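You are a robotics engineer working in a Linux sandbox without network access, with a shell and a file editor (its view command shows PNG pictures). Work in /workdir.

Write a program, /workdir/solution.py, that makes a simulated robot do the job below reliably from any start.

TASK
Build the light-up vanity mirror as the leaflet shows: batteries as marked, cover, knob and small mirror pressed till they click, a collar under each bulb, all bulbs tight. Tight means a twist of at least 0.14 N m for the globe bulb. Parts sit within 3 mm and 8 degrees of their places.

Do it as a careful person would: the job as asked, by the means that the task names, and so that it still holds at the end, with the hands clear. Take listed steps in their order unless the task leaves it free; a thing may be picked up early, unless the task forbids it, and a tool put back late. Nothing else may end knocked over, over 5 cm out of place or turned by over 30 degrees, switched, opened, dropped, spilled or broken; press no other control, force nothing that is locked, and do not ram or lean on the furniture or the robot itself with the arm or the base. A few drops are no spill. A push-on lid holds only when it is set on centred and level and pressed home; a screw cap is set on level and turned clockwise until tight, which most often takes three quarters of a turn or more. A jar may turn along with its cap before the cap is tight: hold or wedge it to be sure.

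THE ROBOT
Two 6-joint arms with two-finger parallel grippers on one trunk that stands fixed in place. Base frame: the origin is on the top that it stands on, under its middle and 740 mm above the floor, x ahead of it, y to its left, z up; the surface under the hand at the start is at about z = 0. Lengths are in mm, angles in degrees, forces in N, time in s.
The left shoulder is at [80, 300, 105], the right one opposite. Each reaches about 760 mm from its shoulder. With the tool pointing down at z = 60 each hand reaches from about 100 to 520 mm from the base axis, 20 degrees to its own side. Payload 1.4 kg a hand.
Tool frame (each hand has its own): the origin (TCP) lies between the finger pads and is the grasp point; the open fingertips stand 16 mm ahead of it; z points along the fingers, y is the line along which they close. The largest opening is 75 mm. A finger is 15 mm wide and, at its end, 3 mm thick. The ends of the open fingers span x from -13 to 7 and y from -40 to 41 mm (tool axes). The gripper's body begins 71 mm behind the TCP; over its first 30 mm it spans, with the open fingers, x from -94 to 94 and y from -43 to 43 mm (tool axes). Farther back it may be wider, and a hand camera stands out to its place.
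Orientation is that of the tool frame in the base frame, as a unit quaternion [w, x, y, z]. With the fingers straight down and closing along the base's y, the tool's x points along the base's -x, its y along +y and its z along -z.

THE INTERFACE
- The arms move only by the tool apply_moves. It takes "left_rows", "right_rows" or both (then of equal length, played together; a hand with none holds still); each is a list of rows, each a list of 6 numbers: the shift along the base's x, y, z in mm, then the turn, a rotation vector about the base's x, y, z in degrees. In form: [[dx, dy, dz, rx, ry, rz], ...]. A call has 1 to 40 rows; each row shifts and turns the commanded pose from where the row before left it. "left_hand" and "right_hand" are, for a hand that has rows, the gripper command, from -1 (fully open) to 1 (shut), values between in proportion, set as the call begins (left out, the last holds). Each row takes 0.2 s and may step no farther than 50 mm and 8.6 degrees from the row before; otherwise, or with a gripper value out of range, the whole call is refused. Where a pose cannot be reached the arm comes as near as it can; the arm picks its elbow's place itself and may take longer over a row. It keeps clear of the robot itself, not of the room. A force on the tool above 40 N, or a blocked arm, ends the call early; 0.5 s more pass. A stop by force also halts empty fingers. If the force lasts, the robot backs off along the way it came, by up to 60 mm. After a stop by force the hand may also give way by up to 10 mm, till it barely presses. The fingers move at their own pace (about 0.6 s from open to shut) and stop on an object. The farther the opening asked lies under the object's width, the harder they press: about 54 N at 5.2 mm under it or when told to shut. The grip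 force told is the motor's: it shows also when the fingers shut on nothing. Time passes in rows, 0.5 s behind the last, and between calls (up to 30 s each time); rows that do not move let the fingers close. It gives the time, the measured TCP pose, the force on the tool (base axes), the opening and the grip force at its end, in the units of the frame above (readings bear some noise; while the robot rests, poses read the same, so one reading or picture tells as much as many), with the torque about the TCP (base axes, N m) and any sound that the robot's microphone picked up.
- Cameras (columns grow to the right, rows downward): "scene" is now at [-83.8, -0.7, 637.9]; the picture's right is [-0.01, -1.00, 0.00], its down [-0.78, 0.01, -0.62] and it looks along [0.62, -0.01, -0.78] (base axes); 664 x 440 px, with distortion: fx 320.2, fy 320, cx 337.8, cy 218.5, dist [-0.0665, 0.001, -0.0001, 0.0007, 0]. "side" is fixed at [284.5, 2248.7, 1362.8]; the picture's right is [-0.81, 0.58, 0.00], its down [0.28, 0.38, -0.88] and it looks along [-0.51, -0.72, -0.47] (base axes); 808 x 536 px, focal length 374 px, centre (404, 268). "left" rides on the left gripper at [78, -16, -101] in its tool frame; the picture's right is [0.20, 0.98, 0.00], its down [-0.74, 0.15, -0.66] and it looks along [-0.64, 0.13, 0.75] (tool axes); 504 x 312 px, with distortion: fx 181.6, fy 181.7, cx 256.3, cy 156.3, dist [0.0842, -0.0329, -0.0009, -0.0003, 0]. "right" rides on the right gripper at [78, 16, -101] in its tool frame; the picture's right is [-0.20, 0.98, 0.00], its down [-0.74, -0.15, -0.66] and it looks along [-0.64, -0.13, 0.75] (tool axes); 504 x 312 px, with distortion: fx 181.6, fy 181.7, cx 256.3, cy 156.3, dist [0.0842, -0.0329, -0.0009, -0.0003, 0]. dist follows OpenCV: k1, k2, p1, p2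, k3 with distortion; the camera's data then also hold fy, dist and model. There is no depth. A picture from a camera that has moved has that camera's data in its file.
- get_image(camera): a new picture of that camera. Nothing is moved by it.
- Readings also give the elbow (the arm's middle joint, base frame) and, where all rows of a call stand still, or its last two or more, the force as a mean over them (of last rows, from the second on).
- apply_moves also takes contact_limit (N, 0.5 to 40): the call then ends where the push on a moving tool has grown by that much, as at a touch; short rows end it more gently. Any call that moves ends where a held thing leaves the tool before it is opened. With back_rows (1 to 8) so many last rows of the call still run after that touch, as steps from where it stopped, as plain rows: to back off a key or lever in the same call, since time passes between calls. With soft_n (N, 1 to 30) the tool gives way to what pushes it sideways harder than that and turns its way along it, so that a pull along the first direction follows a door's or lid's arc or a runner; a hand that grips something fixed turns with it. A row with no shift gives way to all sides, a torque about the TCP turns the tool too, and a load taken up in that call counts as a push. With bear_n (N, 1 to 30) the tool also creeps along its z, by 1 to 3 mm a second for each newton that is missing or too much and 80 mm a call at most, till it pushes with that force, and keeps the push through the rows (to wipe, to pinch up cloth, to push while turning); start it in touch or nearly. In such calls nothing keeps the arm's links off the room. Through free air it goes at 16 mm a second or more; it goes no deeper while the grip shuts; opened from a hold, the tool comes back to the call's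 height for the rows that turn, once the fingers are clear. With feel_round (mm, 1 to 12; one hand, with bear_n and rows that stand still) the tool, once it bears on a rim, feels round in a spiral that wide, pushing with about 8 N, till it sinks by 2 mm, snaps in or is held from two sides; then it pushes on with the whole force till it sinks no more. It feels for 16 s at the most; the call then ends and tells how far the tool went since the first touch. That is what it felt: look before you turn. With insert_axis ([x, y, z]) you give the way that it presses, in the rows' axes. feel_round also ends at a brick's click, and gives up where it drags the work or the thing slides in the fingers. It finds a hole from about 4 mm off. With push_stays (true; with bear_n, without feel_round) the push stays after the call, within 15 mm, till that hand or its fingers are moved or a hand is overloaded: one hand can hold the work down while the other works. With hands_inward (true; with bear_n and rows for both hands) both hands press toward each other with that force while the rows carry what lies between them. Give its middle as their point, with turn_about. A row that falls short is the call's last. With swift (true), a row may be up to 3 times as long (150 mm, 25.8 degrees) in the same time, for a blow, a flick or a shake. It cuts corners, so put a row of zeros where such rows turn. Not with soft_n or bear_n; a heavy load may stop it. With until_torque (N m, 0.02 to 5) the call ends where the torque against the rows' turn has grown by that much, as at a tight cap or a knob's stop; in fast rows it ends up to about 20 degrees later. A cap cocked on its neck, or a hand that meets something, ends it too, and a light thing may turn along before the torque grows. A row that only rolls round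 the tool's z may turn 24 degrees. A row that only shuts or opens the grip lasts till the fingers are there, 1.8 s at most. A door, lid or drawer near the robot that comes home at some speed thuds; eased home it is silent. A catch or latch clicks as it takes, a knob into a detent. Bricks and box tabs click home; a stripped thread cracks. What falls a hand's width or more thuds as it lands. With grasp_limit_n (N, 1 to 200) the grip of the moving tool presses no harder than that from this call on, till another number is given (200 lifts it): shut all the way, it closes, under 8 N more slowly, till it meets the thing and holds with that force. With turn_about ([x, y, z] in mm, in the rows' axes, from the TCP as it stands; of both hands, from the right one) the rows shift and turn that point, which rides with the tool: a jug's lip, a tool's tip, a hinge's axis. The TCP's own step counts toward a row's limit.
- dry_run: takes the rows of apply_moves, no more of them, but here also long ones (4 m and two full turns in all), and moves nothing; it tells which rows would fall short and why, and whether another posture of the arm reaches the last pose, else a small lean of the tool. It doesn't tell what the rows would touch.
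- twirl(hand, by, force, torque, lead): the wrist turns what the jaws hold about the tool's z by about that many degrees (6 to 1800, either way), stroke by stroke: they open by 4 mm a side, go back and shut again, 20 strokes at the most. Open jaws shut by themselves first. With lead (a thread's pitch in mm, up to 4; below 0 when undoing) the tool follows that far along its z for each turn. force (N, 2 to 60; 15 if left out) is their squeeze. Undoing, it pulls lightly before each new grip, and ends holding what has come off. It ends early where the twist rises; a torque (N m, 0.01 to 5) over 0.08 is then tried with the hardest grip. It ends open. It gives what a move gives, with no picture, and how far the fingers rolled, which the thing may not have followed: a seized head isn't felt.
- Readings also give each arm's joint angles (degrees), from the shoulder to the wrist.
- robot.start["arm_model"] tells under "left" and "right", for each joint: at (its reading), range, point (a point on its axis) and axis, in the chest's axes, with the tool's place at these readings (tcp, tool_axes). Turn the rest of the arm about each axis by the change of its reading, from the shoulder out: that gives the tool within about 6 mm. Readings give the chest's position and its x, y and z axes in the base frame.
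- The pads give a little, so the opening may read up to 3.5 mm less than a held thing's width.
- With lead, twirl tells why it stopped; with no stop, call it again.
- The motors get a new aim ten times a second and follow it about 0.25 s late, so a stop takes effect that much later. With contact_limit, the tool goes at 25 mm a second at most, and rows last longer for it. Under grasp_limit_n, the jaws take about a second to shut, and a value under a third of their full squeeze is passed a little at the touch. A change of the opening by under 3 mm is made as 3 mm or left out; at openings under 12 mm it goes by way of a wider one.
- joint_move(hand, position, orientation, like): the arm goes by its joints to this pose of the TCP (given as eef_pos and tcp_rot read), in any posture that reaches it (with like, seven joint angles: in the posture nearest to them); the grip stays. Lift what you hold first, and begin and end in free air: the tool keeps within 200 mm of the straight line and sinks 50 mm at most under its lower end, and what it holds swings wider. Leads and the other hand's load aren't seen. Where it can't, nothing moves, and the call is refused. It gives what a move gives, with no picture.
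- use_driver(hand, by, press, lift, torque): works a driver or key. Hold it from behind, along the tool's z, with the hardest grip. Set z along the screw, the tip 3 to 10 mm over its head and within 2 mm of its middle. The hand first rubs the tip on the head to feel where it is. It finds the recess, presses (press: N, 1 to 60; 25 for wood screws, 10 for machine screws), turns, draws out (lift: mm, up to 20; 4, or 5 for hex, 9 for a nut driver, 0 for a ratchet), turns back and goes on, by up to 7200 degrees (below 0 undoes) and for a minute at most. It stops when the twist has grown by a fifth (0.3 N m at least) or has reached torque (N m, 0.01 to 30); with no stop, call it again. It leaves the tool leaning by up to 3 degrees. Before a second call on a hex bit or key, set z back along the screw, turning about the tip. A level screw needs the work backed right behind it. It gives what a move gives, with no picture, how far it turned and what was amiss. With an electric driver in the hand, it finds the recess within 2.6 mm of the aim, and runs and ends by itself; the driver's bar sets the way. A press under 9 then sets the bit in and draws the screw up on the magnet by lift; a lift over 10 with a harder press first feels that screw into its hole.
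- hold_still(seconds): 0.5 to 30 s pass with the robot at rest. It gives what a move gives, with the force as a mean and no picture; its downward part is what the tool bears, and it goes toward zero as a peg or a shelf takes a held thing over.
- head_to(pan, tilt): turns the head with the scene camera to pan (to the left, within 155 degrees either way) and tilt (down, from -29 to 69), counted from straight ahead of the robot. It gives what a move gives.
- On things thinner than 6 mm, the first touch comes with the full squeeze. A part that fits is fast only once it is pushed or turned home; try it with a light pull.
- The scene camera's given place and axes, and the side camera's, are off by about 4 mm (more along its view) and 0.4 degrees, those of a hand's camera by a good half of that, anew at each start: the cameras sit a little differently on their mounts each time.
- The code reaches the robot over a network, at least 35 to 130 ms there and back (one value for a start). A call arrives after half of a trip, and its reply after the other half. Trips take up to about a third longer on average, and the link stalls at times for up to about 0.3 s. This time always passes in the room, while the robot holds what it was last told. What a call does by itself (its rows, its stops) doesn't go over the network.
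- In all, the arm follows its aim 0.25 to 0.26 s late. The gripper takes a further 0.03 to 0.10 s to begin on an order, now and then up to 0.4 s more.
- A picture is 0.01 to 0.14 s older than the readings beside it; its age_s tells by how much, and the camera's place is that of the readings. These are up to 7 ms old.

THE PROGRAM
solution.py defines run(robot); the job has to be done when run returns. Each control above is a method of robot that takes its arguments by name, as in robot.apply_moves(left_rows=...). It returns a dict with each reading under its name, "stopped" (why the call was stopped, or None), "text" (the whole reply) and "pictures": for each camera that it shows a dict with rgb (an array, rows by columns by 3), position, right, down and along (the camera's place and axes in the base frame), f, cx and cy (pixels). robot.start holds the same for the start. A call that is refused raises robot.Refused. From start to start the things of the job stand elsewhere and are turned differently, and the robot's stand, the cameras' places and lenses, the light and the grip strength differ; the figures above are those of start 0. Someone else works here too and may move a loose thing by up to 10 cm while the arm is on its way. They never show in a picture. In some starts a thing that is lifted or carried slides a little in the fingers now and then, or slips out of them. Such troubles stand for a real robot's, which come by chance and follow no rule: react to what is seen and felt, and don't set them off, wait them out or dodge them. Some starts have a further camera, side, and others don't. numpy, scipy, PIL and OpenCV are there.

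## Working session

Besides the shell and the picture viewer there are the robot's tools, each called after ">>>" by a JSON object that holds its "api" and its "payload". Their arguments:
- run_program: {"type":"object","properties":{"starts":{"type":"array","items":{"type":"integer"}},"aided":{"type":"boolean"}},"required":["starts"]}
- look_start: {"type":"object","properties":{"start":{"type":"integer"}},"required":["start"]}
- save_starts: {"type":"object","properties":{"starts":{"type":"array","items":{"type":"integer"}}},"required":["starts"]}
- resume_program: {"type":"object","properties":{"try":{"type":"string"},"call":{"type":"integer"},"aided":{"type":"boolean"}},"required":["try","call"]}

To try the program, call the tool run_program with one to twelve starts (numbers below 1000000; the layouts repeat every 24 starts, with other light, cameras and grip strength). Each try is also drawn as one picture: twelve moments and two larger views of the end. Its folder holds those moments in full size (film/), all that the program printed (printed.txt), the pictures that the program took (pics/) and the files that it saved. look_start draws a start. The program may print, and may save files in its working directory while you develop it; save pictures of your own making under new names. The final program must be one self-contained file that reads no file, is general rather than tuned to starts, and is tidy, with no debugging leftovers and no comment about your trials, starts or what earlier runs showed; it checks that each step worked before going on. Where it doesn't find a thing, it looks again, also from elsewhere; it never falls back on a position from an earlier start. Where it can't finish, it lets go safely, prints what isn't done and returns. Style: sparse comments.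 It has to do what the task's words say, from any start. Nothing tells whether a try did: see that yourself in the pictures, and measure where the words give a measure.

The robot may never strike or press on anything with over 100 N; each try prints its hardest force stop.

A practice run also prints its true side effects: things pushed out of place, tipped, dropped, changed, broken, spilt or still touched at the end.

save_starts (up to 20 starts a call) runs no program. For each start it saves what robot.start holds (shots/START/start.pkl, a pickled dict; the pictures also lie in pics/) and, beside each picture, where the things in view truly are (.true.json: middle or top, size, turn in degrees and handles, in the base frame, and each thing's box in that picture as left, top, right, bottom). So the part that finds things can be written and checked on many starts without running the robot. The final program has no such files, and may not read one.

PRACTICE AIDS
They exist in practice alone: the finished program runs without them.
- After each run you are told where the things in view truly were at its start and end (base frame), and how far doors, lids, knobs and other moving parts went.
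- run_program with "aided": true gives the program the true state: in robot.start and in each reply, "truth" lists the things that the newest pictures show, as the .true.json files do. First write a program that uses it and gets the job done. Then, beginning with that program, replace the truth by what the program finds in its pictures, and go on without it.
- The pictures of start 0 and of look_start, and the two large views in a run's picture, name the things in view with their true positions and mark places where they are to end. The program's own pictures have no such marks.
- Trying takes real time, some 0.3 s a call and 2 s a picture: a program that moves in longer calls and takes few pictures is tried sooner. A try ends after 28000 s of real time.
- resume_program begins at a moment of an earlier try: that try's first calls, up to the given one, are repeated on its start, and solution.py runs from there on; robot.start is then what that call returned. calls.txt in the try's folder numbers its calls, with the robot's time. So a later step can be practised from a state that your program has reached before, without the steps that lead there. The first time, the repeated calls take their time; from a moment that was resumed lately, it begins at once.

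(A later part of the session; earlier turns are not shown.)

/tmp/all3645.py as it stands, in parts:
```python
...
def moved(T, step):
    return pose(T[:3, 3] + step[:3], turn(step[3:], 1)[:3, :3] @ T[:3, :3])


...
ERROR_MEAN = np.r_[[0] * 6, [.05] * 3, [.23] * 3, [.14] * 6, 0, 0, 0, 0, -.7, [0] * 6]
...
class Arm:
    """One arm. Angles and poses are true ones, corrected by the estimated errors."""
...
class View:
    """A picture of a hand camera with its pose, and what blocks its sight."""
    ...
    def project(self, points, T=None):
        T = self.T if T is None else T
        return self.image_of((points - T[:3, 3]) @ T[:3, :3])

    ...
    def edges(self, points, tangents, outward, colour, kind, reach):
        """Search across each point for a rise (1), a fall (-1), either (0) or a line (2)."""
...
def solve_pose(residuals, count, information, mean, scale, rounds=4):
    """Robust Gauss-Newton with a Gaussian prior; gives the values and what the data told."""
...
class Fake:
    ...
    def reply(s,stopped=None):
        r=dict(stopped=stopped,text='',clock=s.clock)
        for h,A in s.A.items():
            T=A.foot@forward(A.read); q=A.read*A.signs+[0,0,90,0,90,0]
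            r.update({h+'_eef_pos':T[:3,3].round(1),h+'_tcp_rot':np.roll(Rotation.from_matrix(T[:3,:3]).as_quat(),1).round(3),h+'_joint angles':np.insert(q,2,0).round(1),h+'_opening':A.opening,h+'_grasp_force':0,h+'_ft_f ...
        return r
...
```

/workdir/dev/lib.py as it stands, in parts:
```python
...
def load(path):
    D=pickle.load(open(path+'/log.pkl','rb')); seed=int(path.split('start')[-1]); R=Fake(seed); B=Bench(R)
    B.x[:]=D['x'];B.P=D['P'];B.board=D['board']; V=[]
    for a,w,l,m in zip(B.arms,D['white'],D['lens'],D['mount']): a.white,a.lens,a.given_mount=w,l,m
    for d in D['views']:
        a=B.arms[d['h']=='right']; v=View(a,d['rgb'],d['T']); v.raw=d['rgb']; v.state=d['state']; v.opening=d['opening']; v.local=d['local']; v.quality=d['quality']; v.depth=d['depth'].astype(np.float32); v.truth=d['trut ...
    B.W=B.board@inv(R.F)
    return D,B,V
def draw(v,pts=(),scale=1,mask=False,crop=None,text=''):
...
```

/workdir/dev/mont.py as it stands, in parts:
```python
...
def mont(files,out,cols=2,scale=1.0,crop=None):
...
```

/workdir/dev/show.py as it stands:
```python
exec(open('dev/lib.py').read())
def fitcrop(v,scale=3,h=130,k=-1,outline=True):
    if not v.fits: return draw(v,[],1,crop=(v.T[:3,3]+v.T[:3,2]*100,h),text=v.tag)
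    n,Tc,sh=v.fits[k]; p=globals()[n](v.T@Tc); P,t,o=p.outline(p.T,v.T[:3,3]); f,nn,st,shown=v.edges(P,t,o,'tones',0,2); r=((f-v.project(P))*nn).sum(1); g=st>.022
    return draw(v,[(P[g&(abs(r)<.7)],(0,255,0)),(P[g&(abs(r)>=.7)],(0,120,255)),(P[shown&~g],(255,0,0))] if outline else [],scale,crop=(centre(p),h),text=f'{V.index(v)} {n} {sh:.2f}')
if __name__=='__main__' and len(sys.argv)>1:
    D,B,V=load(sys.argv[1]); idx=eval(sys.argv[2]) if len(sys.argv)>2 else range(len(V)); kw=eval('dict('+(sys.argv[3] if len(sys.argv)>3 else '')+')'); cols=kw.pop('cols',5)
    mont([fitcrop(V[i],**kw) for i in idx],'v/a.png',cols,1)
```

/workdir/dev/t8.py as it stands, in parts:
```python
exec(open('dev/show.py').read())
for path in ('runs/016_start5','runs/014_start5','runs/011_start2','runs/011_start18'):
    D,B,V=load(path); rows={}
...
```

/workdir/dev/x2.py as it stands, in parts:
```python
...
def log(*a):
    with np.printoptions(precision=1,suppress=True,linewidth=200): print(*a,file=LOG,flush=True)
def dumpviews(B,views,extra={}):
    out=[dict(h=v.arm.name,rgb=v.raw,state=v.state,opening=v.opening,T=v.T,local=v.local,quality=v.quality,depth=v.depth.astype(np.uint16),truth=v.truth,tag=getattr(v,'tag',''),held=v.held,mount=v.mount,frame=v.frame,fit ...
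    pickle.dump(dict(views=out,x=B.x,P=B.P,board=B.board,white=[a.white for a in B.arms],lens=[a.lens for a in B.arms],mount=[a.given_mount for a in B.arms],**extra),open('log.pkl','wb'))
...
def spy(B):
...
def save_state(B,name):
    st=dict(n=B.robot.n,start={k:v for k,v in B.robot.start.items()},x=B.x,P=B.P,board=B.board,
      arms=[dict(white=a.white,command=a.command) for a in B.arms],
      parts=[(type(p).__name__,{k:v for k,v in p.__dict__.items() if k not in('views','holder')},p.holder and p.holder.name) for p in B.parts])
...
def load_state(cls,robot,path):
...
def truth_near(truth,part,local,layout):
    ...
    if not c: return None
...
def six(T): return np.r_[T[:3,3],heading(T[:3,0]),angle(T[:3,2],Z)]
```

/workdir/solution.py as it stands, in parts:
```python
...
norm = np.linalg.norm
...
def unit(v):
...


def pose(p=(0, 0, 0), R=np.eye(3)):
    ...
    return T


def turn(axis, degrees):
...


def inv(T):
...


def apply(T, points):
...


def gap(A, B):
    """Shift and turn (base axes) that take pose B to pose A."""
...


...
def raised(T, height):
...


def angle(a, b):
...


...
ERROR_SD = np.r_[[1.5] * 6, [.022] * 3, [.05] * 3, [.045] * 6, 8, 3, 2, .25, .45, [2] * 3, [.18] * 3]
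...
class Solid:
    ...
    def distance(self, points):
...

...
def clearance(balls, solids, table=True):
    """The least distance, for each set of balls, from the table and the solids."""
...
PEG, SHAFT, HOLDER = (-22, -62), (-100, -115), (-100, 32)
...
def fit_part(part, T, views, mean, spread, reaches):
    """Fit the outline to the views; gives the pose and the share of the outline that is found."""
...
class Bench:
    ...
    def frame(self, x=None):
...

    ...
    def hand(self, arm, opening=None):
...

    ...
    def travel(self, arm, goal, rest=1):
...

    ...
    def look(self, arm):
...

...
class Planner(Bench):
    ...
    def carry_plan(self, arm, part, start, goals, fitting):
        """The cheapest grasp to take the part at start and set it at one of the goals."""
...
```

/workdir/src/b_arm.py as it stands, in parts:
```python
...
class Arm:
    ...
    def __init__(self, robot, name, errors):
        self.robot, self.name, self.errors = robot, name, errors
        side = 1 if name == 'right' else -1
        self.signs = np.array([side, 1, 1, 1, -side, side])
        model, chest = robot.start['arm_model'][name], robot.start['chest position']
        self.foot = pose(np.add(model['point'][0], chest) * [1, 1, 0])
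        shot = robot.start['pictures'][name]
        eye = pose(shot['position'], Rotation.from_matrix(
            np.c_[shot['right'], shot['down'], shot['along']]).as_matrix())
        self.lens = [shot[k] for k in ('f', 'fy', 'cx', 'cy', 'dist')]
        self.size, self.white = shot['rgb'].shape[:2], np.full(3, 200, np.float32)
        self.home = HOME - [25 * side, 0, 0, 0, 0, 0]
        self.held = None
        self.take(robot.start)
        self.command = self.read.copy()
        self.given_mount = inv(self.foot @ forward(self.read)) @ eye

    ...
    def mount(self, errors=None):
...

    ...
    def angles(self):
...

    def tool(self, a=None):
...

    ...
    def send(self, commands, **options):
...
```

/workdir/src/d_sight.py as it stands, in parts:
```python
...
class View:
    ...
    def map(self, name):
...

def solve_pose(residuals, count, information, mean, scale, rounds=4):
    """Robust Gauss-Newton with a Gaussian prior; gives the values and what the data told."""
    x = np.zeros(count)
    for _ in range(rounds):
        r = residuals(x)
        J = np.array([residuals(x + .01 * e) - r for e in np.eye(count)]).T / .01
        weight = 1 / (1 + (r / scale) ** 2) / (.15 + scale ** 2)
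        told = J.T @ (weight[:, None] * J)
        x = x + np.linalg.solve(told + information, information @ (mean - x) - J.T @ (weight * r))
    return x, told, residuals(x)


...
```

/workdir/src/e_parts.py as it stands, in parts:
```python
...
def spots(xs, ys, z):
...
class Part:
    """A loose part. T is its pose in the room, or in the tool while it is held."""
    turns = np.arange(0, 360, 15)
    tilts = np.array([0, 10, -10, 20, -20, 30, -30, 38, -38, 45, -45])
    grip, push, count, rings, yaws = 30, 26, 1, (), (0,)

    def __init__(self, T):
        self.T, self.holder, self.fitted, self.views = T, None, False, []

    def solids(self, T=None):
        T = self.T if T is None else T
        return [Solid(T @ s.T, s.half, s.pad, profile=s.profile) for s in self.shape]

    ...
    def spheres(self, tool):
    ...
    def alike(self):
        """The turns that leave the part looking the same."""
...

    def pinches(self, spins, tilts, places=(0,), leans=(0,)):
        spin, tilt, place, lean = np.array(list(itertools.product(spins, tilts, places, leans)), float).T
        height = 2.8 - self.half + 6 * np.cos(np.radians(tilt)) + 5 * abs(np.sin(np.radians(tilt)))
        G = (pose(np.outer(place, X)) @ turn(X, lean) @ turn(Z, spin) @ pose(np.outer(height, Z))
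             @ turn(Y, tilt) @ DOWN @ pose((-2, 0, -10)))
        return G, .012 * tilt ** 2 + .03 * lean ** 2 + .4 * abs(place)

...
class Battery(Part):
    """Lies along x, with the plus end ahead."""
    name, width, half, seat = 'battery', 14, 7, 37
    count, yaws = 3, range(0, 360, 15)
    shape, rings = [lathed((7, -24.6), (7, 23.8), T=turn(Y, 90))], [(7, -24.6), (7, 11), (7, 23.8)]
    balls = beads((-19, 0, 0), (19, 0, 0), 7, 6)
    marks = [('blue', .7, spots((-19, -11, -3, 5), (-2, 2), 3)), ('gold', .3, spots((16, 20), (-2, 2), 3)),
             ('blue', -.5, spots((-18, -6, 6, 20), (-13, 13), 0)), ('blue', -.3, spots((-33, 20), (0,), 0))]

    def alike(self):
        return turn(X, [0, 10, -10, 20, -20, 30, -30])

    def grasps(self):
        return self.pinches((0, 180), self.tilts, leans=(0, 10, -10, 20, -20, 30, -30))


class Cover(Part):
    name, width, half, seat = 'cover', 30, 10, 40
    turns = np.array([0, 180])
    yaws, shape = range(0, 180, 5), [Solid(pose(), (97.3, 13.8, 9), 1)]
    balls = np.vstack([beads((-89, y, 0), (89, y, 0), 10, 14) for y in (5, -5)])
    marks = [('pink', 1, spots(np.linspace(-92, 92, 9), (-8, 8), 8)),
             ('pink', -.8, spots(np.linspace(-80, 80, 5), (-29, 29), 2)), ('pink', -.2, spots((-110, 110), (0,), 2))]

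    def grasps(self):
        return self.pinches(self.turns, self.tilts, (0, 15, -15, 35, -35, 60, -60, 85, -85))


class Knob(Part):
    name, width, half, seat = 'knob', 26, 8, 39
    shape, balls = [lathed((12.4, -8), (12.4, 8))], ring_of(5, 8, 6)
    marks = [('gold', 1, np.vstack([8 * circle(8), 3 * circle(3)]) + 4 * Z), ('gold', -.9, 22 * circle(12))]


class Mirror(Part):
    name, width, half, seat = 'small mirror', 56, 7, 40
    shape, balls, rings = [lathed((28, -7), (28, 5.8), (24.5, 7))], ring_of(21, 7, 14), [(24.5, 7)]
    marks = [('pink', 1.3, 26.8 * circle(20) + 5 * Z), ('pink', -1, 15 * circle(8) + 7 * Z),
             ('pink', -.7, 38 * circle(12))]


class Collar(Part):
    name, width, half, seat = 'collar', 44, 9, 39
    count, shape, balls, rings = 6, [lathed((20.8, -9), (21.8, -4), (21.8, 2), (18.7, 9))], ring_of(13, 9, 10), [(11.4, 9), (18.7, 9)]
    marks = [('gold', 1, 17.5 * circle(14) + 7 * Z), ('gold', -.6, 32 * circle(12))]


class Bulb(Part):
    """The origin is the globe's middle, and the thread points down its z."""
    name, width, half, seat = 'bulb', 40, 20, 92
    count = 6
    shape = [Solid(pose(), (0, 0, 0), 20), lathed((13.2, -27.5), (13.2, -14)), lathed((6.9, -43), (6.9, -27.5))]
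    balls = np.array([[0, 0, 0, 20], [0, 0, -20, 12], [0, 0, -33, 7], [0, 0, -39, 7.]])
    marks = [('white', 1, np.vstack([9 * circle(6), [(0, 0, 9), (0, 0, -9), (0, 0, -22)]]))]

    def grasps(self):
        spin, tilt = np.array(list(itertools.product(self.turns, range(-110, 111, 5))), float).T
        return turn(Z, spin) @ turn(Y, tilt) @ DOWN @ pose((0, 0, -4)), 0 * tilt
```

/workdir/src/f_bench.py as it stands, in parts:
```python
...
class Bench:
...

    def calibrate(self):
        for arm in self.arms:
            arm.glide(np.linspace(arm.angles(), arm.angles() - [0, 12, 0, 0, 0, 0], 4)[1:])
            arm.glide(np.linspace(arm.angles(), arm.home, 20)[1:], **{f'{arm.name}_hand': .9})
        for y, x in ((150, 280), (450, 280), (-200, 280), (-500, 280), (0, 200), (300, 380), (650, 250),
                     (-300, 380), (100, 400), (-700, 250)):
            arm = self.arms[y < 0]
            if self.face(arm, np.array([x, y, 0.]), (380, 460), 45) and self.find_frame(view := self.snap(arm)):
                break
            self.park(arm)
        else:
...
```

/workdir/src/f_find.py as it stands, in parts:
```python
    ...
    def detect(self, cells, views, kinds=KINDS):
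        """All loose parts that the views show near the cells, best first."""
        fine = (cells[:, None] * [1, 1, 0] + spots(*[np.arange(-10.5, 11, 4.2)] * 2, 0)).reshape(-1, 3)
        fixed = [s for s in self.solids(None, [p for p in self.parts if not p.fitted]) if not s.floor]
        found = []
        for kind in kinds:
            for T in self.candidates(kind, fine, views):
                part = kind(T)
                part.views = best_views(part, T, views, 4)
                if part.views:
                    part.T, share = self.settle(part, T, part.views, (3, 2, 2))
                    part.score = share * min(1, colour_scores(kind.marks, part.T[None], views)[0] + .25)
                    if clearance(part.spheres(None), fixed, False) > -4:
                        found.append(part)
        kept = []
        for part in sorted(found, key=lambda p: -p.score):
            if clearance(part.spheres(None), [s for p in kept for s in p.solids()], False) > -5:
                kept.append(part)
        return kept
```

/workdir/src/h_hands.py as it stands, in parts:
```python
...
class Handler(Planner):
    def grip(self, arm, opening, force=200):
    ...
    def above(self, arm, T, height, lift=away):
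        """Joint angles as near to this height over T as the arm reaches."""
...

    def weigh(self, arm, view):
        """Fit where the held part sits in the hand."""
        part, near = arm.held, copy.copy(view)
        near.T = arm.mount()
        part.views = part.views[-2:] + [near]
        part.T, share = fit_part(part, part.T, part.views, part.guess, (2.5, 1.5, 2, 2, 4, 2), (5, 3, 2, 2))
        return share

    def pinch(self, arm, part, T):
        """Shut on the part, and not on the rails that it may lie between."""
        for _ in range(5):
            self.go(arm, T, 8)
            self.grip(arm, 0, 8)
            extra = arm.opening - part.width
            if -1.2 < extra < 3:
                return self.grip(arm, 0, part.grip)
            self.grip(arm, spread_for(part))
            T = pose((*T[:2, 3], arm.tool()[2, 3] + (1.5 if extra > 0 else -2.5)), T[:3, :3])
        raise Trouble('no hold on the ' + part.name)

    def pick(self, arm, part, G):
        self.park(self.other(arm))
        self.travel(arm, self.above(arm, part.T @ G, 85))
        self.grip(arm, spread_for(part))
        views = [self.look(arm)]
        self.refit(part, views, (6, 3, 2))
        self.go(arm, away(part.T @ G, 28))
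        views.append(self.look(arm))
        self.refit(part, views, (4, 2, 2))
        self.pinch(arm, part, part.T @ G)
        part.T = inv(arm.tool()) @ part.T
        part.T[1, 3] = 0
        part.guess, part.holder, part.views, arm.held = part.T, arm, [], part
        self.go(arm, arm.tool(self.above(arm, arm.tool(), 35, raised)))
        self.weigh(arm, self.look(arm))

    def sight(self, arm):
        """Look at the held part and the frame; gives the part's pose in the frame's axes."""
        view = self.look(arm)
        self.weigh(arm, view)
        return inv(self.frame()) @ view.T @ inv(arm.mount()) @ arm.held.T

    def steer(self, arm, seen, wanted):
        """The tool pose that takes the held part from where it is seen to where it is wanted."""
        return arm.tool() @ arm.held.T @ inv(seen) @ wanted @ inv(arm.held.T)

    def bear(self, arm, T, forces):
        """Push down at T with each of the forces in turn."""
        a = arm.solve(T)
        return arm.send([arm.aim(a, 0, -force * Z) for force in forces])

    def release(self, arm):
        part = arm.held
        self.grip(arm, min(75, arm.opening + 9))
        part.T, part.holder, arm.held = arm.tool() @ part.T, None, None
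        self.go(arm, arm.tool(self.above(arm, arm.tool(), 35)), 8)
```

```bash
cd /workdir && python - <<'EOF'
s=open('src/e_parts.py').read()
s=s.replace("name, width, half, seat = 'battery', 14, 7, 37","name, width, half, seat, lodge, rim = 'battery', 14, 7, 37, 41, 49")
s=s.replace("name, width, half, seat = 'cover', 30, 10, 40","name, width, half, seat, lodge, rim = 'cover', 30, 10, 40, 43, 53")
s=s.replace("name, width, half, seat = 'knob', 26, 8, 39","name, width, half, seat, lodge, rim = 'knob', 26, 8, 39, 41, 48")
s=s.replace("name, width, half, seat = 'small mirror', 56, 7, 40","name, width, half, seat, lodge, rim = 'small mirror', 56, 7, 40, 42, 49")
s=s.replace("name, width, half, seat = 'collar', 44, 9, 39","name, width, half, seat, lodge, rim = 'collar', 44, 9, 39, 39, 59")
s=s.replace("name, width, half, seat = 'bulb', 40, 20, 92","name, width, half, seat, lodge, rim = 'bulb', 40, 20, 78, 85, 96")
s=s.replace("grip, push, count, rings, yaws = 30, 26, 1, (), (0,)","grip, count, rings, yaws = 45, 1, (), (0,)")
open('src/e_parts.py','w').write(s)
s=open('src/f_find.py').read()
s=s.replace("if clearance(part.spheres(None), fixed, False) > -4:","if all(s.distance(part.T[:3, 3]) > part.half - 4 for s in fixed):")
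open('src/f_find.py','w').write(s)
s=open('src/b_arm.py').read()
s=s.replace("        self.held = None\n","        self.held, self.fix = None, np.eye(4)\n")
open('src/b_arm.py','w').write(s)
s=open('src/h_hands.py').read()
old=s[s.index("    def weigh"):s.index("    def pinch")]
s=s.replace(old,'''    def weigh(self, arm, view):
        """Fit where the held part sits in the hand."""
        part, near = arm.held, copy.copy(view)
        near.T = arm.mount()
        part.raw, share = fit_part(part, part.raw, [near], part.guess, (2.5, 1.5, 2, 2, 5, 2), (5, 3, 2, 2))
        part.T = pose(part.deeper * unit(part.raw[:3, 3] - near.T[:3, 3])) @ part.raw
        return share

''')
s=s.replace("part.guess, part.holder, part.views, arm.held = part.T, arm, [], part","part.guess, part.raw, part.deeper, part.holder, arm.held = part.T, part.T, 0, arm, part")
old=s[s.index("    def sight"):s.index("    def release")]
s=s.replace(old,'''    def sight(self, arm):
        """Look at the frame and the held part, and note how far off the arm's own idea is."""
        view = self.look(arm)
        arm.fix = view.T @ inv(arm.tool() @ arm.mount())
        if arm.held:
            self.weigh(arm, view)
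        return view

    def seen(self, arm):
        """The held part's pose in the frame's axes."""
        return inv(self.frame()) @ arm.fix @ arm.tool() @ arm.held.T

    def tool_for(self, arm, wanted):
        return inv(arm.fix) @ self.frame() @ wanted @ inv(arm.held.T)

    def insert(self, arm, goal):
        """Lower the held part over its seat, trying round about until it passes the rim."""
        part = arm.held
        top, low = raised(goal, part.rim - part.seat), max(part.lodge - 1, part.rim - 8)
        grid = spots(*[np.arange(-3.5, 3.6, .5)] * 2, 0)
        near = np.exp(-(norm(grid[:, None] - grid, axis=2) / 1.3) ** 4)
        belief = np.exp(-.5 * (norm(grid, axis=1) / 1.2) ** 2)
        self.travel(arm, self.above(arm, self.frame() @ top @ inv(part.T), 18, raised))
        self.sight(arm)
        for attempt in range(12):
            aim = pose(grid[(near @ belief).argmax()]) @ top
            for k in range(4):
                self.go(arm, self.tool_for(arm, raised(aim, 4 + 2 * (k % 2))), 6)
                if attempt == k == 0:
                    self.sight(arm)
                if norm(gap(self.seen(arm), aim)[:2]) < .9:
                    break
            self.go(arm, self.tool_for(arm, raised(aim, low - part.rim)), 2.5)
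            if self.seen(arm)[2, 3] < (part.rim + low) / 2:
                return True
            view = self.sight(arm)
            drop = -unit(self.frame() @ self.seen(arm)[:, 3] - view.T[:, 3])[2]
            part.deeper += np.clip((self.seen(arm)[2, 3] - part.rim) / drop, -4, 4)
            self.weigh(arm, view)
            belief *= 1 - .8 * np.exp(-(norm(grid[:, :2] - gap(self.seen(arm), top)[:2], axis=1) / 1.1) ** 4)
            self.go(arm, raised(arm.tool(), 4), 4)
        return False

    def bear(self, arm, forces):
        """Push down with each of the forces in turn, from where the tool is."""
        a = arm.angles()
        return arm.send([arm.aim(a, 0, -force * Z) for force in forces])

''')
open('src/h_hands.py','w').write(s)
EOF
cat > dev/x5.py <<'EOF'
def centre(p,T): return apply(T,[(0,0,-13 if isinstance(p,Bulb) else 0)])[0]
def trace(B,ALL,layout):
    go=B.go; sight=B.sight
    def g(arm,T,step=14,**k):
        go(arm,T,step,**k)
        if arm.held and step<7: log('     go',step,six(B.seen(arm)),arm.reply[arm.name+'_ft_force'])
    def s(arm):
        v=sight(arm); p=arm.held
        if p: log('     sight',centre(p,B.seen(arm)),truth_near(v.truth,p,B.seen(arm)[:3,3],layout),'%d/%d %.2f deeper %.1f tilt %.1f'%(*v.quality[:2],v.fits[-1][2],p.deeper,angle(B.seen(arm)[:3,2],Z)))
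        return v
    B.go=g; B.sight=s
def run(robot):
    B=load_state(Handler,robot,'/workdir/runs/016_start5/s158.state'); ALL=spy(B); R=B.robot
    L,Rt=B.arms; trace(B,ALL,5)
    def near(kind,xy): return min([p for p in B.parts if isinstance(p,kind)],key=lambda p:norm(p.T[:2,3]-xy))
    def job(part,xy,yaw,arm,forces):
        R.tag=part.name
        cost,G,g=B.carry_plan(arm,part,part.T,B.frame()@pose((*xy,part.seat))@turn(Z,yaw)@part.alike(),True); g=inv(B.frame())@g
        log('==',part.name,arm.name,cost,'tool tilt',angle((part.T@G)[:3,2],-Z),angle((g@G)[:3,2],-Z))
        B.pick(arm,part,G); log(' opening',arm.opening,'guess',gap(part.guess,inv(G)),'fit',gap(part.T,inv(G)))
        ok=B.insert(arm,g); log(' insert',ok)
        B.go(arm,B.tool_for(arm,pose((*B.seen(arm)[:2,3],part.lodge-3),g[:3,:3])),3)
        for f in forces:
            B.bear(arm,[f-2,f,f]); log(' push',f,six(B.seen(arm)),arm.reply[arm.name+'_ft_force'])
            if 'heard' in arm.reply: break
        B.sight(arm)
        if forces: B.bear(arm,[f*.5,0])
        if isinstance(part,Bulb): save_state(B,'bulb')
        B.release(arm); v=B.look(arm); log(' left at',truth_near(v.truth,part,g[:3,3],5),'frame',B.x[-3:],B.board[:2,3])
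        part.fitted=True
    try:
        job(near(Cover,(0,0)),HOLDER,90,L,(5,10,15,20,25,30))
        job(near(Collar,(322,335)),(-45,138),0,L,())
        job(near(Collar,(213,-264)),(-45,-138),0,Rt,())
        job(near(Collar,(298,-284)),(26,-138),0,Rt,())
        b=Bulb(B.board@pose((-95,240,57))); B.parts.append(b)
        job(b,(-45,138),0,L,(3,6))
    except Exception: print(traceback.format_exc()[-600:])
    dumpviews(B,ALL)
EOF
cat src/[a-z]_*.py dev/x2.py dev/x5.py > solution.py; python -c "import solution"
```

```text
(no output)
```

>>> {"api": "resume_program", "payload": {"try": "016_start5", "call": 158, "aided": true}}

```text
start 5: the program ran to its end; ended at 369 s after 53 calls; force stops 0; side effects: vm board is still touched; picture: runs/017_start5/film.png
truly, at the start (base frame, mm): bulb collar middle [335.0, 338.0, 17.0], turned -90.0 degrees; bulb collar middle [420.0, 338.0, 17.0], turned -90.0 degrees; bulb collar middle [230.0, -264.0, 17.0], turned 2.0 degrees; bulb collar middle [315.0, -282.0, 17.0], turned -108.0 degrees; bulb collar middle [420.0, -298.0, 17.0], turned -90.0 degrees; globe bulb middle [250.0, 260.0, 44.0], turned -90.0 degrees; globe bulb middle [508.0, 319.0, 25.0], turned 57.0 degrees; globe bulb middle [417.0, 216.0, 32.0], turned -150.0 degrees; globe bulb middle [342.0, -175.0, 25.0], turned 177.0 degrees; globe bulb middle [488.0, -252.0, 25.0], turned 149.0 degrees; globe bulb middle [546.0, -388.0, 25.0], turned -91.0 degrees; battery middle [385.0, -471.0, 7.0], turned -174.0 degrees; battery middle [281.0, -373.0, 15.0], turned -90.0 degrees; battery middle [327.0, -373.0, 15.0], turned -90.0 degrees; battery cover middle [368.0, 436.0, 18.0], turned -154.0 degrees; magnifying mirror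 middle [403.0, -393.0, 15.0], turned 10.0 degrees
truly, at the end (base frame, mm): bulb collar middle [335.0, 338.0, 17.0], turned -91.0 degrees; bulb collar middle [420.0, 338.0, 17.0], turned -90.0 degrees; bulb collar middle [230.0, -264.0, 17.0], turned 2.0 degrees; bulb collar middle [315.0, -282.0, 17.0], turned -108.0 degrees; bulb collar middle [420.0, -298.0, 17.0], turned -90.0 degrees; globe bulb middle [250.0, 260.0, 44.0], turned -90.0 degrees; globe bulb middle [508.0, 319.0, 25.0], turned 57.0 degrees; globe bulb middle [417.0, 216.0, 32.0], turned -149.0 degrees; globe bulb middle [342.0, -175.0, 25.0], turned 177.0 degrees; globe bulb middle [488.0, -252.0, 25.0], turned 149.0 degrees; globe bulb middle [546.0, -388.0, 25.0], turned -91.0 degrees; battery cover middle [245.0, 52.0, 42.0], turned 90.0 degrees; dimmer knob middle [248.0, -456.0, 8.0], turned 105.0 degrees; magnifying mirror middle [403.0, -393.0, 15.0], turned 10.0 degrees; mirror frame middle [345.0, 20.0, 29.0], turned -90.0 degrees; pink pyjama shorts middle [376.0, -583.0, 33.0], its own corners (two of the hem, then the upper outer ends) [[386.0, -538.0, 1.0], [257.0, -547.0, 1.0], [258.0, -651.0, 5.0], [406.0, -677.0, 2.0]], the middle of its top edge [300.0, -604.0, 1.0], 18% lying open
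Traceback (most recent call last):
  File "solution.py", line 1427, in run
    job(near(Collar,(322,335)),(-45,138),0,L,())
    ~~~^^^^^^^^^^^^^^^^^^^^^^^^^^^^^^^^^^^^^^^^^
  File "solution.py", line 1414, in job
    B.pick(arm,part,G); log(' opening',arm.opening,'guess',gap(part.guess,inv(G)),'fit',gap(part.T,inv(G)))
    ~~~~~~^^^^^^^^^^^^
  File "solution.py", line 1282, in pick
    self.pinch(arm, part, part.T @ G)
    ~~~~~~~~~~^^^^^^^^^^^^^^^^^^^^^^^
  File "solution.py", line 1271, in pinch
    raise Trouble('no hold on the ' + part.name)
<run_path>.Trouble: no hold on the collar
```

```bash
cd /workdir && d=$(ls -d runs/* | tail -1); cat $d/printed.txt $d/log.txt | sed 's/array//; s/  */ /g' | cut -c1-200
```

```text
Traceback (most recent call last):
 File "solution.py", line 1427, in run
 job(near(Collar,(322,335)),(-45,138),0,L,())
 ~~~^^^^^^^^^^^^^^^^^^^^^^^^^^^^^^^^^^^^^^^^^
 File "solution.py", line 1414, in job
 B.pick(arm,part,G); log(' opening',arm.opening,'guess',gap(part.guess,inv(G)),'fit',gap(part.T,inv(G)))
 ~~~~~~^^^^^^^^^^^^
 File "solution.py", line 1282, in pick
 self.pinch(arm, part, part.T @ G)
 ~~~~~~~~~~^^^^^^^^^^^^^^^^^^^^^^^
 File "solution.py", line 1271, in pinch
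 raise Trouble('no hold on the ' + part.name)
<run_path>.Trouble: no hold on the collar

== cover left 21.113443785264913 tool tilt 4.504642839787435 0.0
 opening 28.7 guess [-0.2 0. -0.9 1.4 0.2 -0.2] fit [-1.1 0.9 -2.8 1.5 1.2 0.1]
 sight [-102.4 30.4 70.4] (([-103., 34., 72.]), 90.0, 1) 47/83 0.77 deeper 0.0 tilt 0.6
 go 6 [-101.1 31.1 58.6 -90.2 0.4] [-0.6, 0.4, 1.3]
 sight [-101.6 31.1 58.9] (([-102., 34., 61.]), 90.0, 2) 40/76 0.77 deeper 0.0 tilt 0.3
 go 6 [-100.1 31.4 58. -89.8 0.2] [0.7, -2.0, 0.0]
 go 2.5 [-100.4 30.3 51.2 -89.9 0.4] [2.1, -2.2, 6.7]
 sight [-100.5 30.5 51.1] (([-101., 34., 53.]), 90.0, 2) 39/74 0.77 deeper 0.0 tilt 0.4
 go 4 [-101. 32.3 57.2 -90.1 0. ] [1.1, -2.0, -1.3]
 go 6 [-100.2 31.7 57.8 -90.1 0.2] [-1.0, 2.2, -1.5]
 go 2.5 [-99.7 31. 46.5 -90.1 0. ] [0.2, -0.2, 0.8]
 insert True
 go 3 [-100.6 29.9 43.2 -90.2 0.2] [0.5, 0.0, 4.0]
 push 5 [-100.6 29.7 43.1 -90.4 0.2] [0.5, 0.4, 2.9]
 push 10 [-101.2 29.3 41.8 -90.5 0.3] [0.6, 0.7, 8.4]
 push 15 [-100.8 29.4 41.7 -90.4 0.4] [1.2, -0.3, 14.1]
 push 20 [-100.9 28.9 41.8 -90.5 0.6] [1.0, 0.3, 19.8]
 push 25 [-101. 27.4 42.7 -90.6 0.7] [0.9, 0.3, 25.0]
 push 30 [-101.6 28.7 42.2 -90.5 1. ] [0.9, 0.4, 28.4]
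 sight [-100.1 29.8 40.7] (([-100., 32., 42.]), 90.0, 1) 38/73 0.77 deeper -2.3 tilt 0.9
 left at (([-100., 32., 42.]), 90.0, 0) frame [329.6 18.8 -0.2] [330.6 18.2]
== collar left 3.4934849570680506 tool tilt 1.0777280686381747 0.0
```

```bash
cd /workdir && python - <<'EOF'
exec(open('dev/show.py').read())
D,B,V=load('runs/017_start5')
ims=[draw(V[i],[],1.4) for i in (6,7)]
mont(ims,'v/a.png',2,1)
EOF
cat runs/017_start5/calls.txt | tail -48 | head -32 | tr '\n' ';'
```

```text
164 301.6 s get_image;165 303.6 s apply_moves;166 306.5 s apply_moves;167 307.8 s apply_moves;168 309.6 s apply_moves;169 309.6 s get_image;170 314.5 s apply_moves;171 314.6 s get_image;172 316.4 s apply_moves;173 316.5 s get_image;174 317.5 s apply_moves;175 319.9 s apply_moves;176 319.9 s get_image;177 321.2 s apply_moves;178 322.1 s apply_moves;179 324.5 s apply_moves;180 326.3 s apply_moves;181 327.5 s apply_moves;182 328.7 s apply_moves;183 329.9 s apply_moves;184 331.0 s apply_moves;185 332.2 s apply_moves;186 333.4 s apply_moves;187 333.4 s get_image;188 334.5 s apply_moves;189 335.5 s apply_moves;190 337.6 s apply_moves;191 337.7 s get_image;192 342.0 s apply_moves;193 343.0 s apply_moves;194 343.1 s get_image;195 345.1 s apply_moves;
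```

View /workdir/v/a.png

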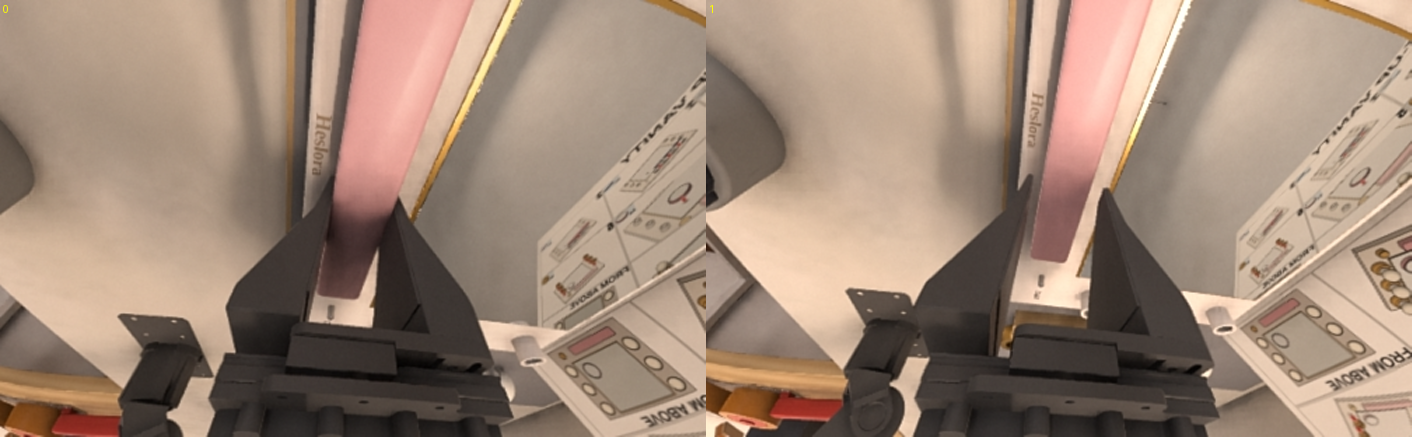

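```bash
cd /workdir && cat > dev/t9.py <<'EOF'
exec(open('dev/show.py').read())
D,B,V=load('runs/017_start5')
sd=np.sqrt(np.diag(B.P)); print(B.x[23:29],sd[23:29]); print(B.x[52:58],sd[52:58])
ims=[]
for s,h in ((5,'left'),(5,'right')):
    R=Fake(s); A=Arm(R,h,ERROR_MEAN.copy()); v=View(A,R.start['pictures'][h]['rgb'],A.mount()); v.raw=R.start['pictures'][h]['rgb']; o=A.opening/2
    for f in (1,-1):
        z=np.arange(16,-45,-3.); t=np.interp(z,[-52,-10,0,16],[23,6,3.7,1.5])
        E1=np.c_[7+0*z,f*(o+t),z]; E0=np.c_[7+0*z,f*o+0*z,z]; E2=np.c_[np.interp(z,[-55,-40,16],[-94,-58,-3]),f*o+0*z,z]
        ims.append(draw(v,[(E1,(0,255,0)),(E0,(255,255,0)),(E2,(255,0,0))],5,crop=((-5,f*(o+3),-6),190)))
mont(ims,'v/a.png',4,1)
EOF
python dev/t9.py
```

```text
[-0.62  0.43 -1.08  0.25 -0.1  -0.01] [0.36 0.45 0.6  0.05 0.06 0.18]
[ 0.99  0.81 -1.11 -0.13  0.21 -0.03] [0.32 0.48 0.51 0.05 0.06 0.18]
```

View /workdir/v/a.png

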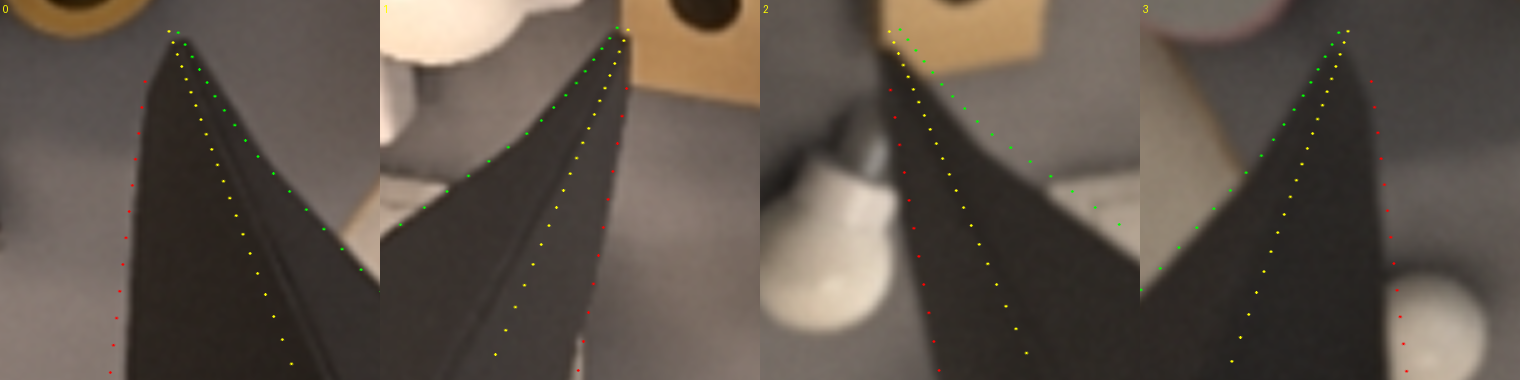

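```bash
cd /workdir && cat > dev/t9.py <<'EOF'
exec(open('dev/show.py').read())
from scipy.optimize import least_squares
def model(q,o):
    out=[]
    zs=np.array([14,8,0,-10,-22]); zb=np.array([13,0,-22.])
    for f in (1,-1):
        z=np.linspace(14,-22,19); p=np.c_[7+0*z,f*(o+np.interp(z,zs[::-1],q[:5][::-1])),z]; out.append((p,np.gradient(p,axis=0),0*p+[.3,f,0]))
        z=np.linspace(13,-22,12); p=np.c_[np.interp(z,zb[::-1],q[5:8][::-1]),f*o+0*z,z]; out.append((p,np.gradient(p,axis=0),0*p+[0,-f,0]))
        x=np.linspace(5,-1,5); p=np.c_[x,f*o+0*x,0*x+q[8]]; out.append((p,np.gradient(p,axis=0),0*p+[0,-f,0]))
    return [np.vstack(a) for a in zip(*out)]
q=np.array([1.8,2.6,3.7,6,10.9,-6,-18.7,-40.3,16])
VS=[]
for s in range(24):
    R=Fake(s)
    for h in ('left','right'):
        A=Arm(R,h,ERROR_MEAN.copy()); v=View(A,R.start['pictures'][h]['rgb'],A.mount()); v.o=A.opening/2; v.x=np.zeros(6); v.M=v.T.copy(); v.s=s; v.raw=R.start['pictures'][h]['rgb']; VS.append(v)
info=np.diag(np.array([1.8,1.8,1.8,.18,.18,.18])**-2.)
for reach in (6,4,3,2,2):
    data=[]
    for v in VS:
        p,t,o=model(q,v.o); f,n,st,sh=v.edges(p,unit(t),o,'light',1,reach); g=st>.025
        res=lambda x:((v.project(p[g],moved(v.M,v.x+x))-f[g])*n[g]).sum(1)
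        x,told,r=solve_pose(res,6,info,-v.x,reach/5,3); v.x=v.x+x; v.T=moved(v.M,v.x); v.r=r; v.C=np.linalg.inv(told+info); data.append((v,g,f,n))
    m=np.mean([v.x for v in VS],0)
    q=least_squares(lambda q:np.concatenate([((v.project(model(q,v.o)[0][g],moved(v.M,v.x-m*[1,0,1,0,0,0]))-f[g])*n[g]).sum(1) for v,g,f,n in data]),q,loss='soft_l1',f_scale=.3).x
    for v in VS: v.x=v.x-m*[1,0,1,0,0,0]; v.T=moved(v.M,v.x)
    print(q,'mean',m[:3],'sd',np.std([v.x for v in VS],0)[:3],'res %.2f'%np.median(abs(np.concatenate([v.r for v in VS]))),'n',np.mean([len(v.r) for v in VS]))
print('post sd',np.sqrt(np.diag(VS[0].C))[:3], [v.o*2 for v in VS[:6]])
print('left mean',np.mean([v.x for v in VS[::2]],0)[:3],'right',np.mean([v.x for v in VS[1::2]],0)[:3])
for path,s in (('runs/017_start5',5),('runs/011_start5',5),('runs/011_start2',2),('runs/011_start18',18)):
    D,B,V=load(path)
    for i in (0,1):
        A=B.arms[i]; v=VS[2*s+i]; tip=np.array([[2,0,12.]]); e=lambda M:apply(M@inv(v.M),apply(v.M@inv(v.T),tip))[0]-tip[0]
        print(s,i,'fingers',v.x[:3],'ekf',A.errors[23:26],'tip error by ekf',apply(A.mount()@inv(v.T),tip)[0]-tip[0])
EOF
python dev/t9.py
```

```text
[  2.32   3.41   4.91   6.65  11.13  -6.7  -17.76 -31.58  15.22] mean [-1.08  0.1   1.05] sd [1.78 1.41 1.68] res 0.47 n 67.27083333333333
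[  2.39   3.54   4.98   6.61  11.15  -6.68 -17.86 -32.58  15.41] mean [ 0.01  0.11 -0.18] sd [2.05 1.51 2.12] res 0.15 n 70.6875
[  2.42   3.59   5.01   6.66  11.17  -6.67 -17.85 -32.68  15.47] mean [-0.04  0.11 -0.  ] sd [2.08 1.51 2.18] res 0.13 n 70.41666666666667
[  2.43   3.59   5.02   6.66  11.17  -6.65 -17.84 -32.72  15.49] mean [-0.01  0.1   0.02] sd [2.09 1.51 2.21] res 0.12 n 69.72916666666667
[  2.43   3.59   5.02   6.67  11.17  -6.67 -17.83 -32.72  15.49] mean [-0.01  0.1   0.03] sd [2.09 1.51 2.22] res 0.12 n 69.75
post sd [0.3  0.42 0.38] [75.0, 75.0, 75.0, 75.0, 74.9, 74.9]
left mean [-0.22  0.27  0.19] right [ 0.22 -0.06 -0.19]
5 0 fingers [-0.21 -0.39  0.16] ekf [-0.62  0.43 -1.08] tip error by ekf [-0.59  0.47 -1.31]
5 1 fingers [ 2.01  1.44 -0.54] ekf [ 0.99  0.81 -1.11] tip error by ekf [-0.68 -0.51 -0.32]
5 0 fingers [-0.21 -0.39  0.16] ekf [-1.16 -0.21 -0.58] tip error by ekf [-1.19  0.02 -0.87]
5 1 fingers [ 2.01  1.44 -0.54] ekf [ 1.35  1.62 -0.58] tip error by ekf [-0.52  0.27  0.07]
2 0 fingers [0.32 1.03 1.92] ekf [-0.19  1.5   1.95] tip error by ekf [-0.86  0.33 -0.2 ]
2 1 fingers [ 3.02  0.33 -2.92] ekf [ 2.27  0.7  -3.34] tip error by ekf [-1.22  0.51 -0.72]
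18 0 fingers [ 0.58 -0.8   0.65] ekf [ 0.17 -0.24 -0.34] tip error by ekf [-0.64  0.69 -1.17]
18 1 fingers [-0.35 -1.67  2.49] ekf [ 0.34 -2.14  0.17] tip error by ekf [ 0.21  0.22 -2.54]
```

```bash
cd /workdir && python - <<'EOF'
s=open('src/d_sight.py').read()
s=s.replace('''def solve_pose(''','''def finger_edges(opening):
    z, back = np.linspace(14, -22, 19), np.linspace(13, -22, 12)
    lines = [(np.c_[7 + 0 * z, np.interp(z, [-22, -10, 0, 8, 14], [11.2, 6.7, 5, 3.6, 2.4]), z], (.3, 1, 0)),
             (np.c_[np.interp(back, [-22, 0, 13], [-32.7, -17.8, -6.7]), 0 * back, back], -Y),
             (np.linspace((5, 0, 15.5), (-1, 0, 15.5), 5), -Y)]
    rows = [((p + opening / 2 * Y) * flip, unit(np.gradient(p, axis=0)) * flip, 0 * p + np.multiply(out, flip))
            for p, out in lines for flip in ([1, 1, 1], [1, -1, 1])]
    return map(np.vstack, zip(*rows))


def solve_pose(''')
open('src/d_sight.py','w').write(s)
s=open('src/f_bench.py').read()
s=s.replace('''    def calibrate(self):
        for arm in self.arms:
''','''    def gauge(self, arm, rgb):
        """Place the camera on the hand by the outline of the open fingers."""
        slots, view = self.slots[arm.name][23:29], View(arm, rgb, arm.mount())
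        points, tangents, outward = finger_edges(arm.opening)
        information, shift = np.diag(ERROR_SD[23:29] ** -2), np.zeros(6)
        for reach in (6, 4, 3, 2):
            found, n, strength, _ = view.edges(points, tangents, outward, 'light', 1, reach)
            residuals = lambda x: ((view.project(points, moved(view.T, x)) - found) * n).sum(1)[strength > .025]
            x, told, r = solve_pose(residuals, 6, information, -shift, reach / 5, 3)
            shift, view.T = shift + x, moved(view.T, x)
        if (abs(r) < .4).sum() > 35:
            self.x[slots] = shift
            self.P[np.ix_(slots, slots)] = np.linalg.inv(information + told / 2)

    def calibrate(self):
        for arm in self.arms:
            self.gauge(arm, self.robot.start['pictures'][arm.name]['rgb'])
''')
open('src/f_bench.py','w').write(s)
s=open('src/h_hands.py').read()
s=s.replace("if -1.2 < extra < 3:","if -.07 * part.width < extra < 3:")
open('src/h_hands.py','w').write(s)
s=open('dev/x5.py').read()
s=s.replace("job(near(Cover,(0,0)),HOLDER,90,L,(5,10,15,20,25,30))","""job(near(Cover,(0,0)),HOLDER,90,L,(8,15,22))
        B.grip(L,0); T=L.tool(); B.sight(L)
        for dy in (0,60,-60):
            S=pose(apply(B.frame(),[(-100,32+dy,52+16)])[0],T[:3,:3]); B.go(L,raised(S,8)); B.go(L,raised(S,-3),3)
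            for f in (5,10,15,20,25,30):
                B.bear(L,[f-2,f,f]); log(' tip push',dy,f,L.tool()[2,3],L.reply['left_ft_force'])
                if 'heard' in L.reply: break
            h='heard' in L.reply; B.bear(L,[f/2,0]); B.go(L,raised(S,8))
            if h: break
        B.go(L,raised(S,40)); v=B.look(L); log(truth_near(v.truth,near(Cover,(0,0)),np.array([-100,32,40]),5))""")
s=s.replace("    L,Rt=B.arms;","    L,Rt=B.arms;R.verbose=True;")
open('dev/x5.py','w').write(s)
EOF
cat src/[a-z]_*.py dev/x2.py dev/x5.py > solution.py; python -c "import solution"
```

```text
(no output)
```

>>> {"api": "resume_program", "payload": {"try": "016_start5", "call": 158, "aided": true}}

```text
start 5: the program ran to its end; ended at 527 s after 185 calls; force stops 0; side effects: none; picture: runs/018_start5/film.png
truly, at the start (base frame, mm): bulb collar middle [335.0, 338.0, 17.0], turned -90.0 degrees; bulb collar middle [420.0, 338.0, 17.0], turned -90.0 degrees; bulb collar middle [230.0, -264.0, 17.0], turned 2.0 degrees; bulb collar middle [315.0, -282.0, 17.0], turned -108.0 degrees; bulb collar middle [420.0, -298.0, 17.0], turned -90.0 degrees; globe bulb middle [250.0, 260.0, 44.0], turned -90.0 degrees; globe bulb middle [508.0, 319.0, 25.0], turned 57.0 degrees; globe bulb middle [417.0, 216.0, 32.0], turned -150.0 degrees; globe bulb middle [342.0, -175.0, 25.0], turned 177.0 degrees; globe bulb middle [488.0, -252.0, 25.0], turned 149.0 degrees; globe bulb middle [546.0, -388.0, 25.0], turned -91.0 degrees; battery middle [385.0, -471.0, 7.0], turned -174.0 degrees; battery middle [281.0, -373.0, 15.0], turned -90.0 degrees; battery middle [327.0, -373.0, 15.0], turned -90.0 degrees; battery cover middle [368.0, 436.0, 18.0],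 turned -154.0 degrees; magnifying mirror middle [403.0, -393.0, 15.0], turned 10.0 degrees
truly, at the end (base frame, mm): bulb collar middle [299.0, 158.0, 39.0], turned -150.0 degrees; bulb collar middle [420.0, 338.0, 17.0], turned -90.0 degrees; bulb collar middle [300.0, -118.0, 39.0], turned -12.0 degrees; bulb collar middle [371.0, -118.0, 39.0], turned 10.0 degrees; bulb collar middle [420.0, -298.0, 17.0], turned -90.0 degrees; globe bulb middle [300.0, 158.0, 73.0], turned -120.0 degrees; globe bulb middle [508.0, 319.0, 25.0], turned 57.0 degrees; globe bulb middle [417.0, 216.0, 32.0], turned -149.0 degrees; globe bulb middle [342.0, -175.0, 25.0], turned 177.0 degrees; globe bulb middle [488.0, -252.0, 25.0], turned 149.0 degrees; globe bulb middle [546.0, -388.0, 25.0], turned -91.0 degrees; battery cover middle [245.0, 52.0, 40.0], turned 90.0 degrees; dimmer knob middle [248.0, -456.0, 8.0], turned 105.0 degrees; magnifying mirror middle [403.0, -393.0, 15.0], turned 10.0 degrees; mirror frame middle [345.0, 20.0, 29.0], turned -90.0 degrees; craft board middle [450.0, 20.0, 15.0], turned -90.0 degrees
```

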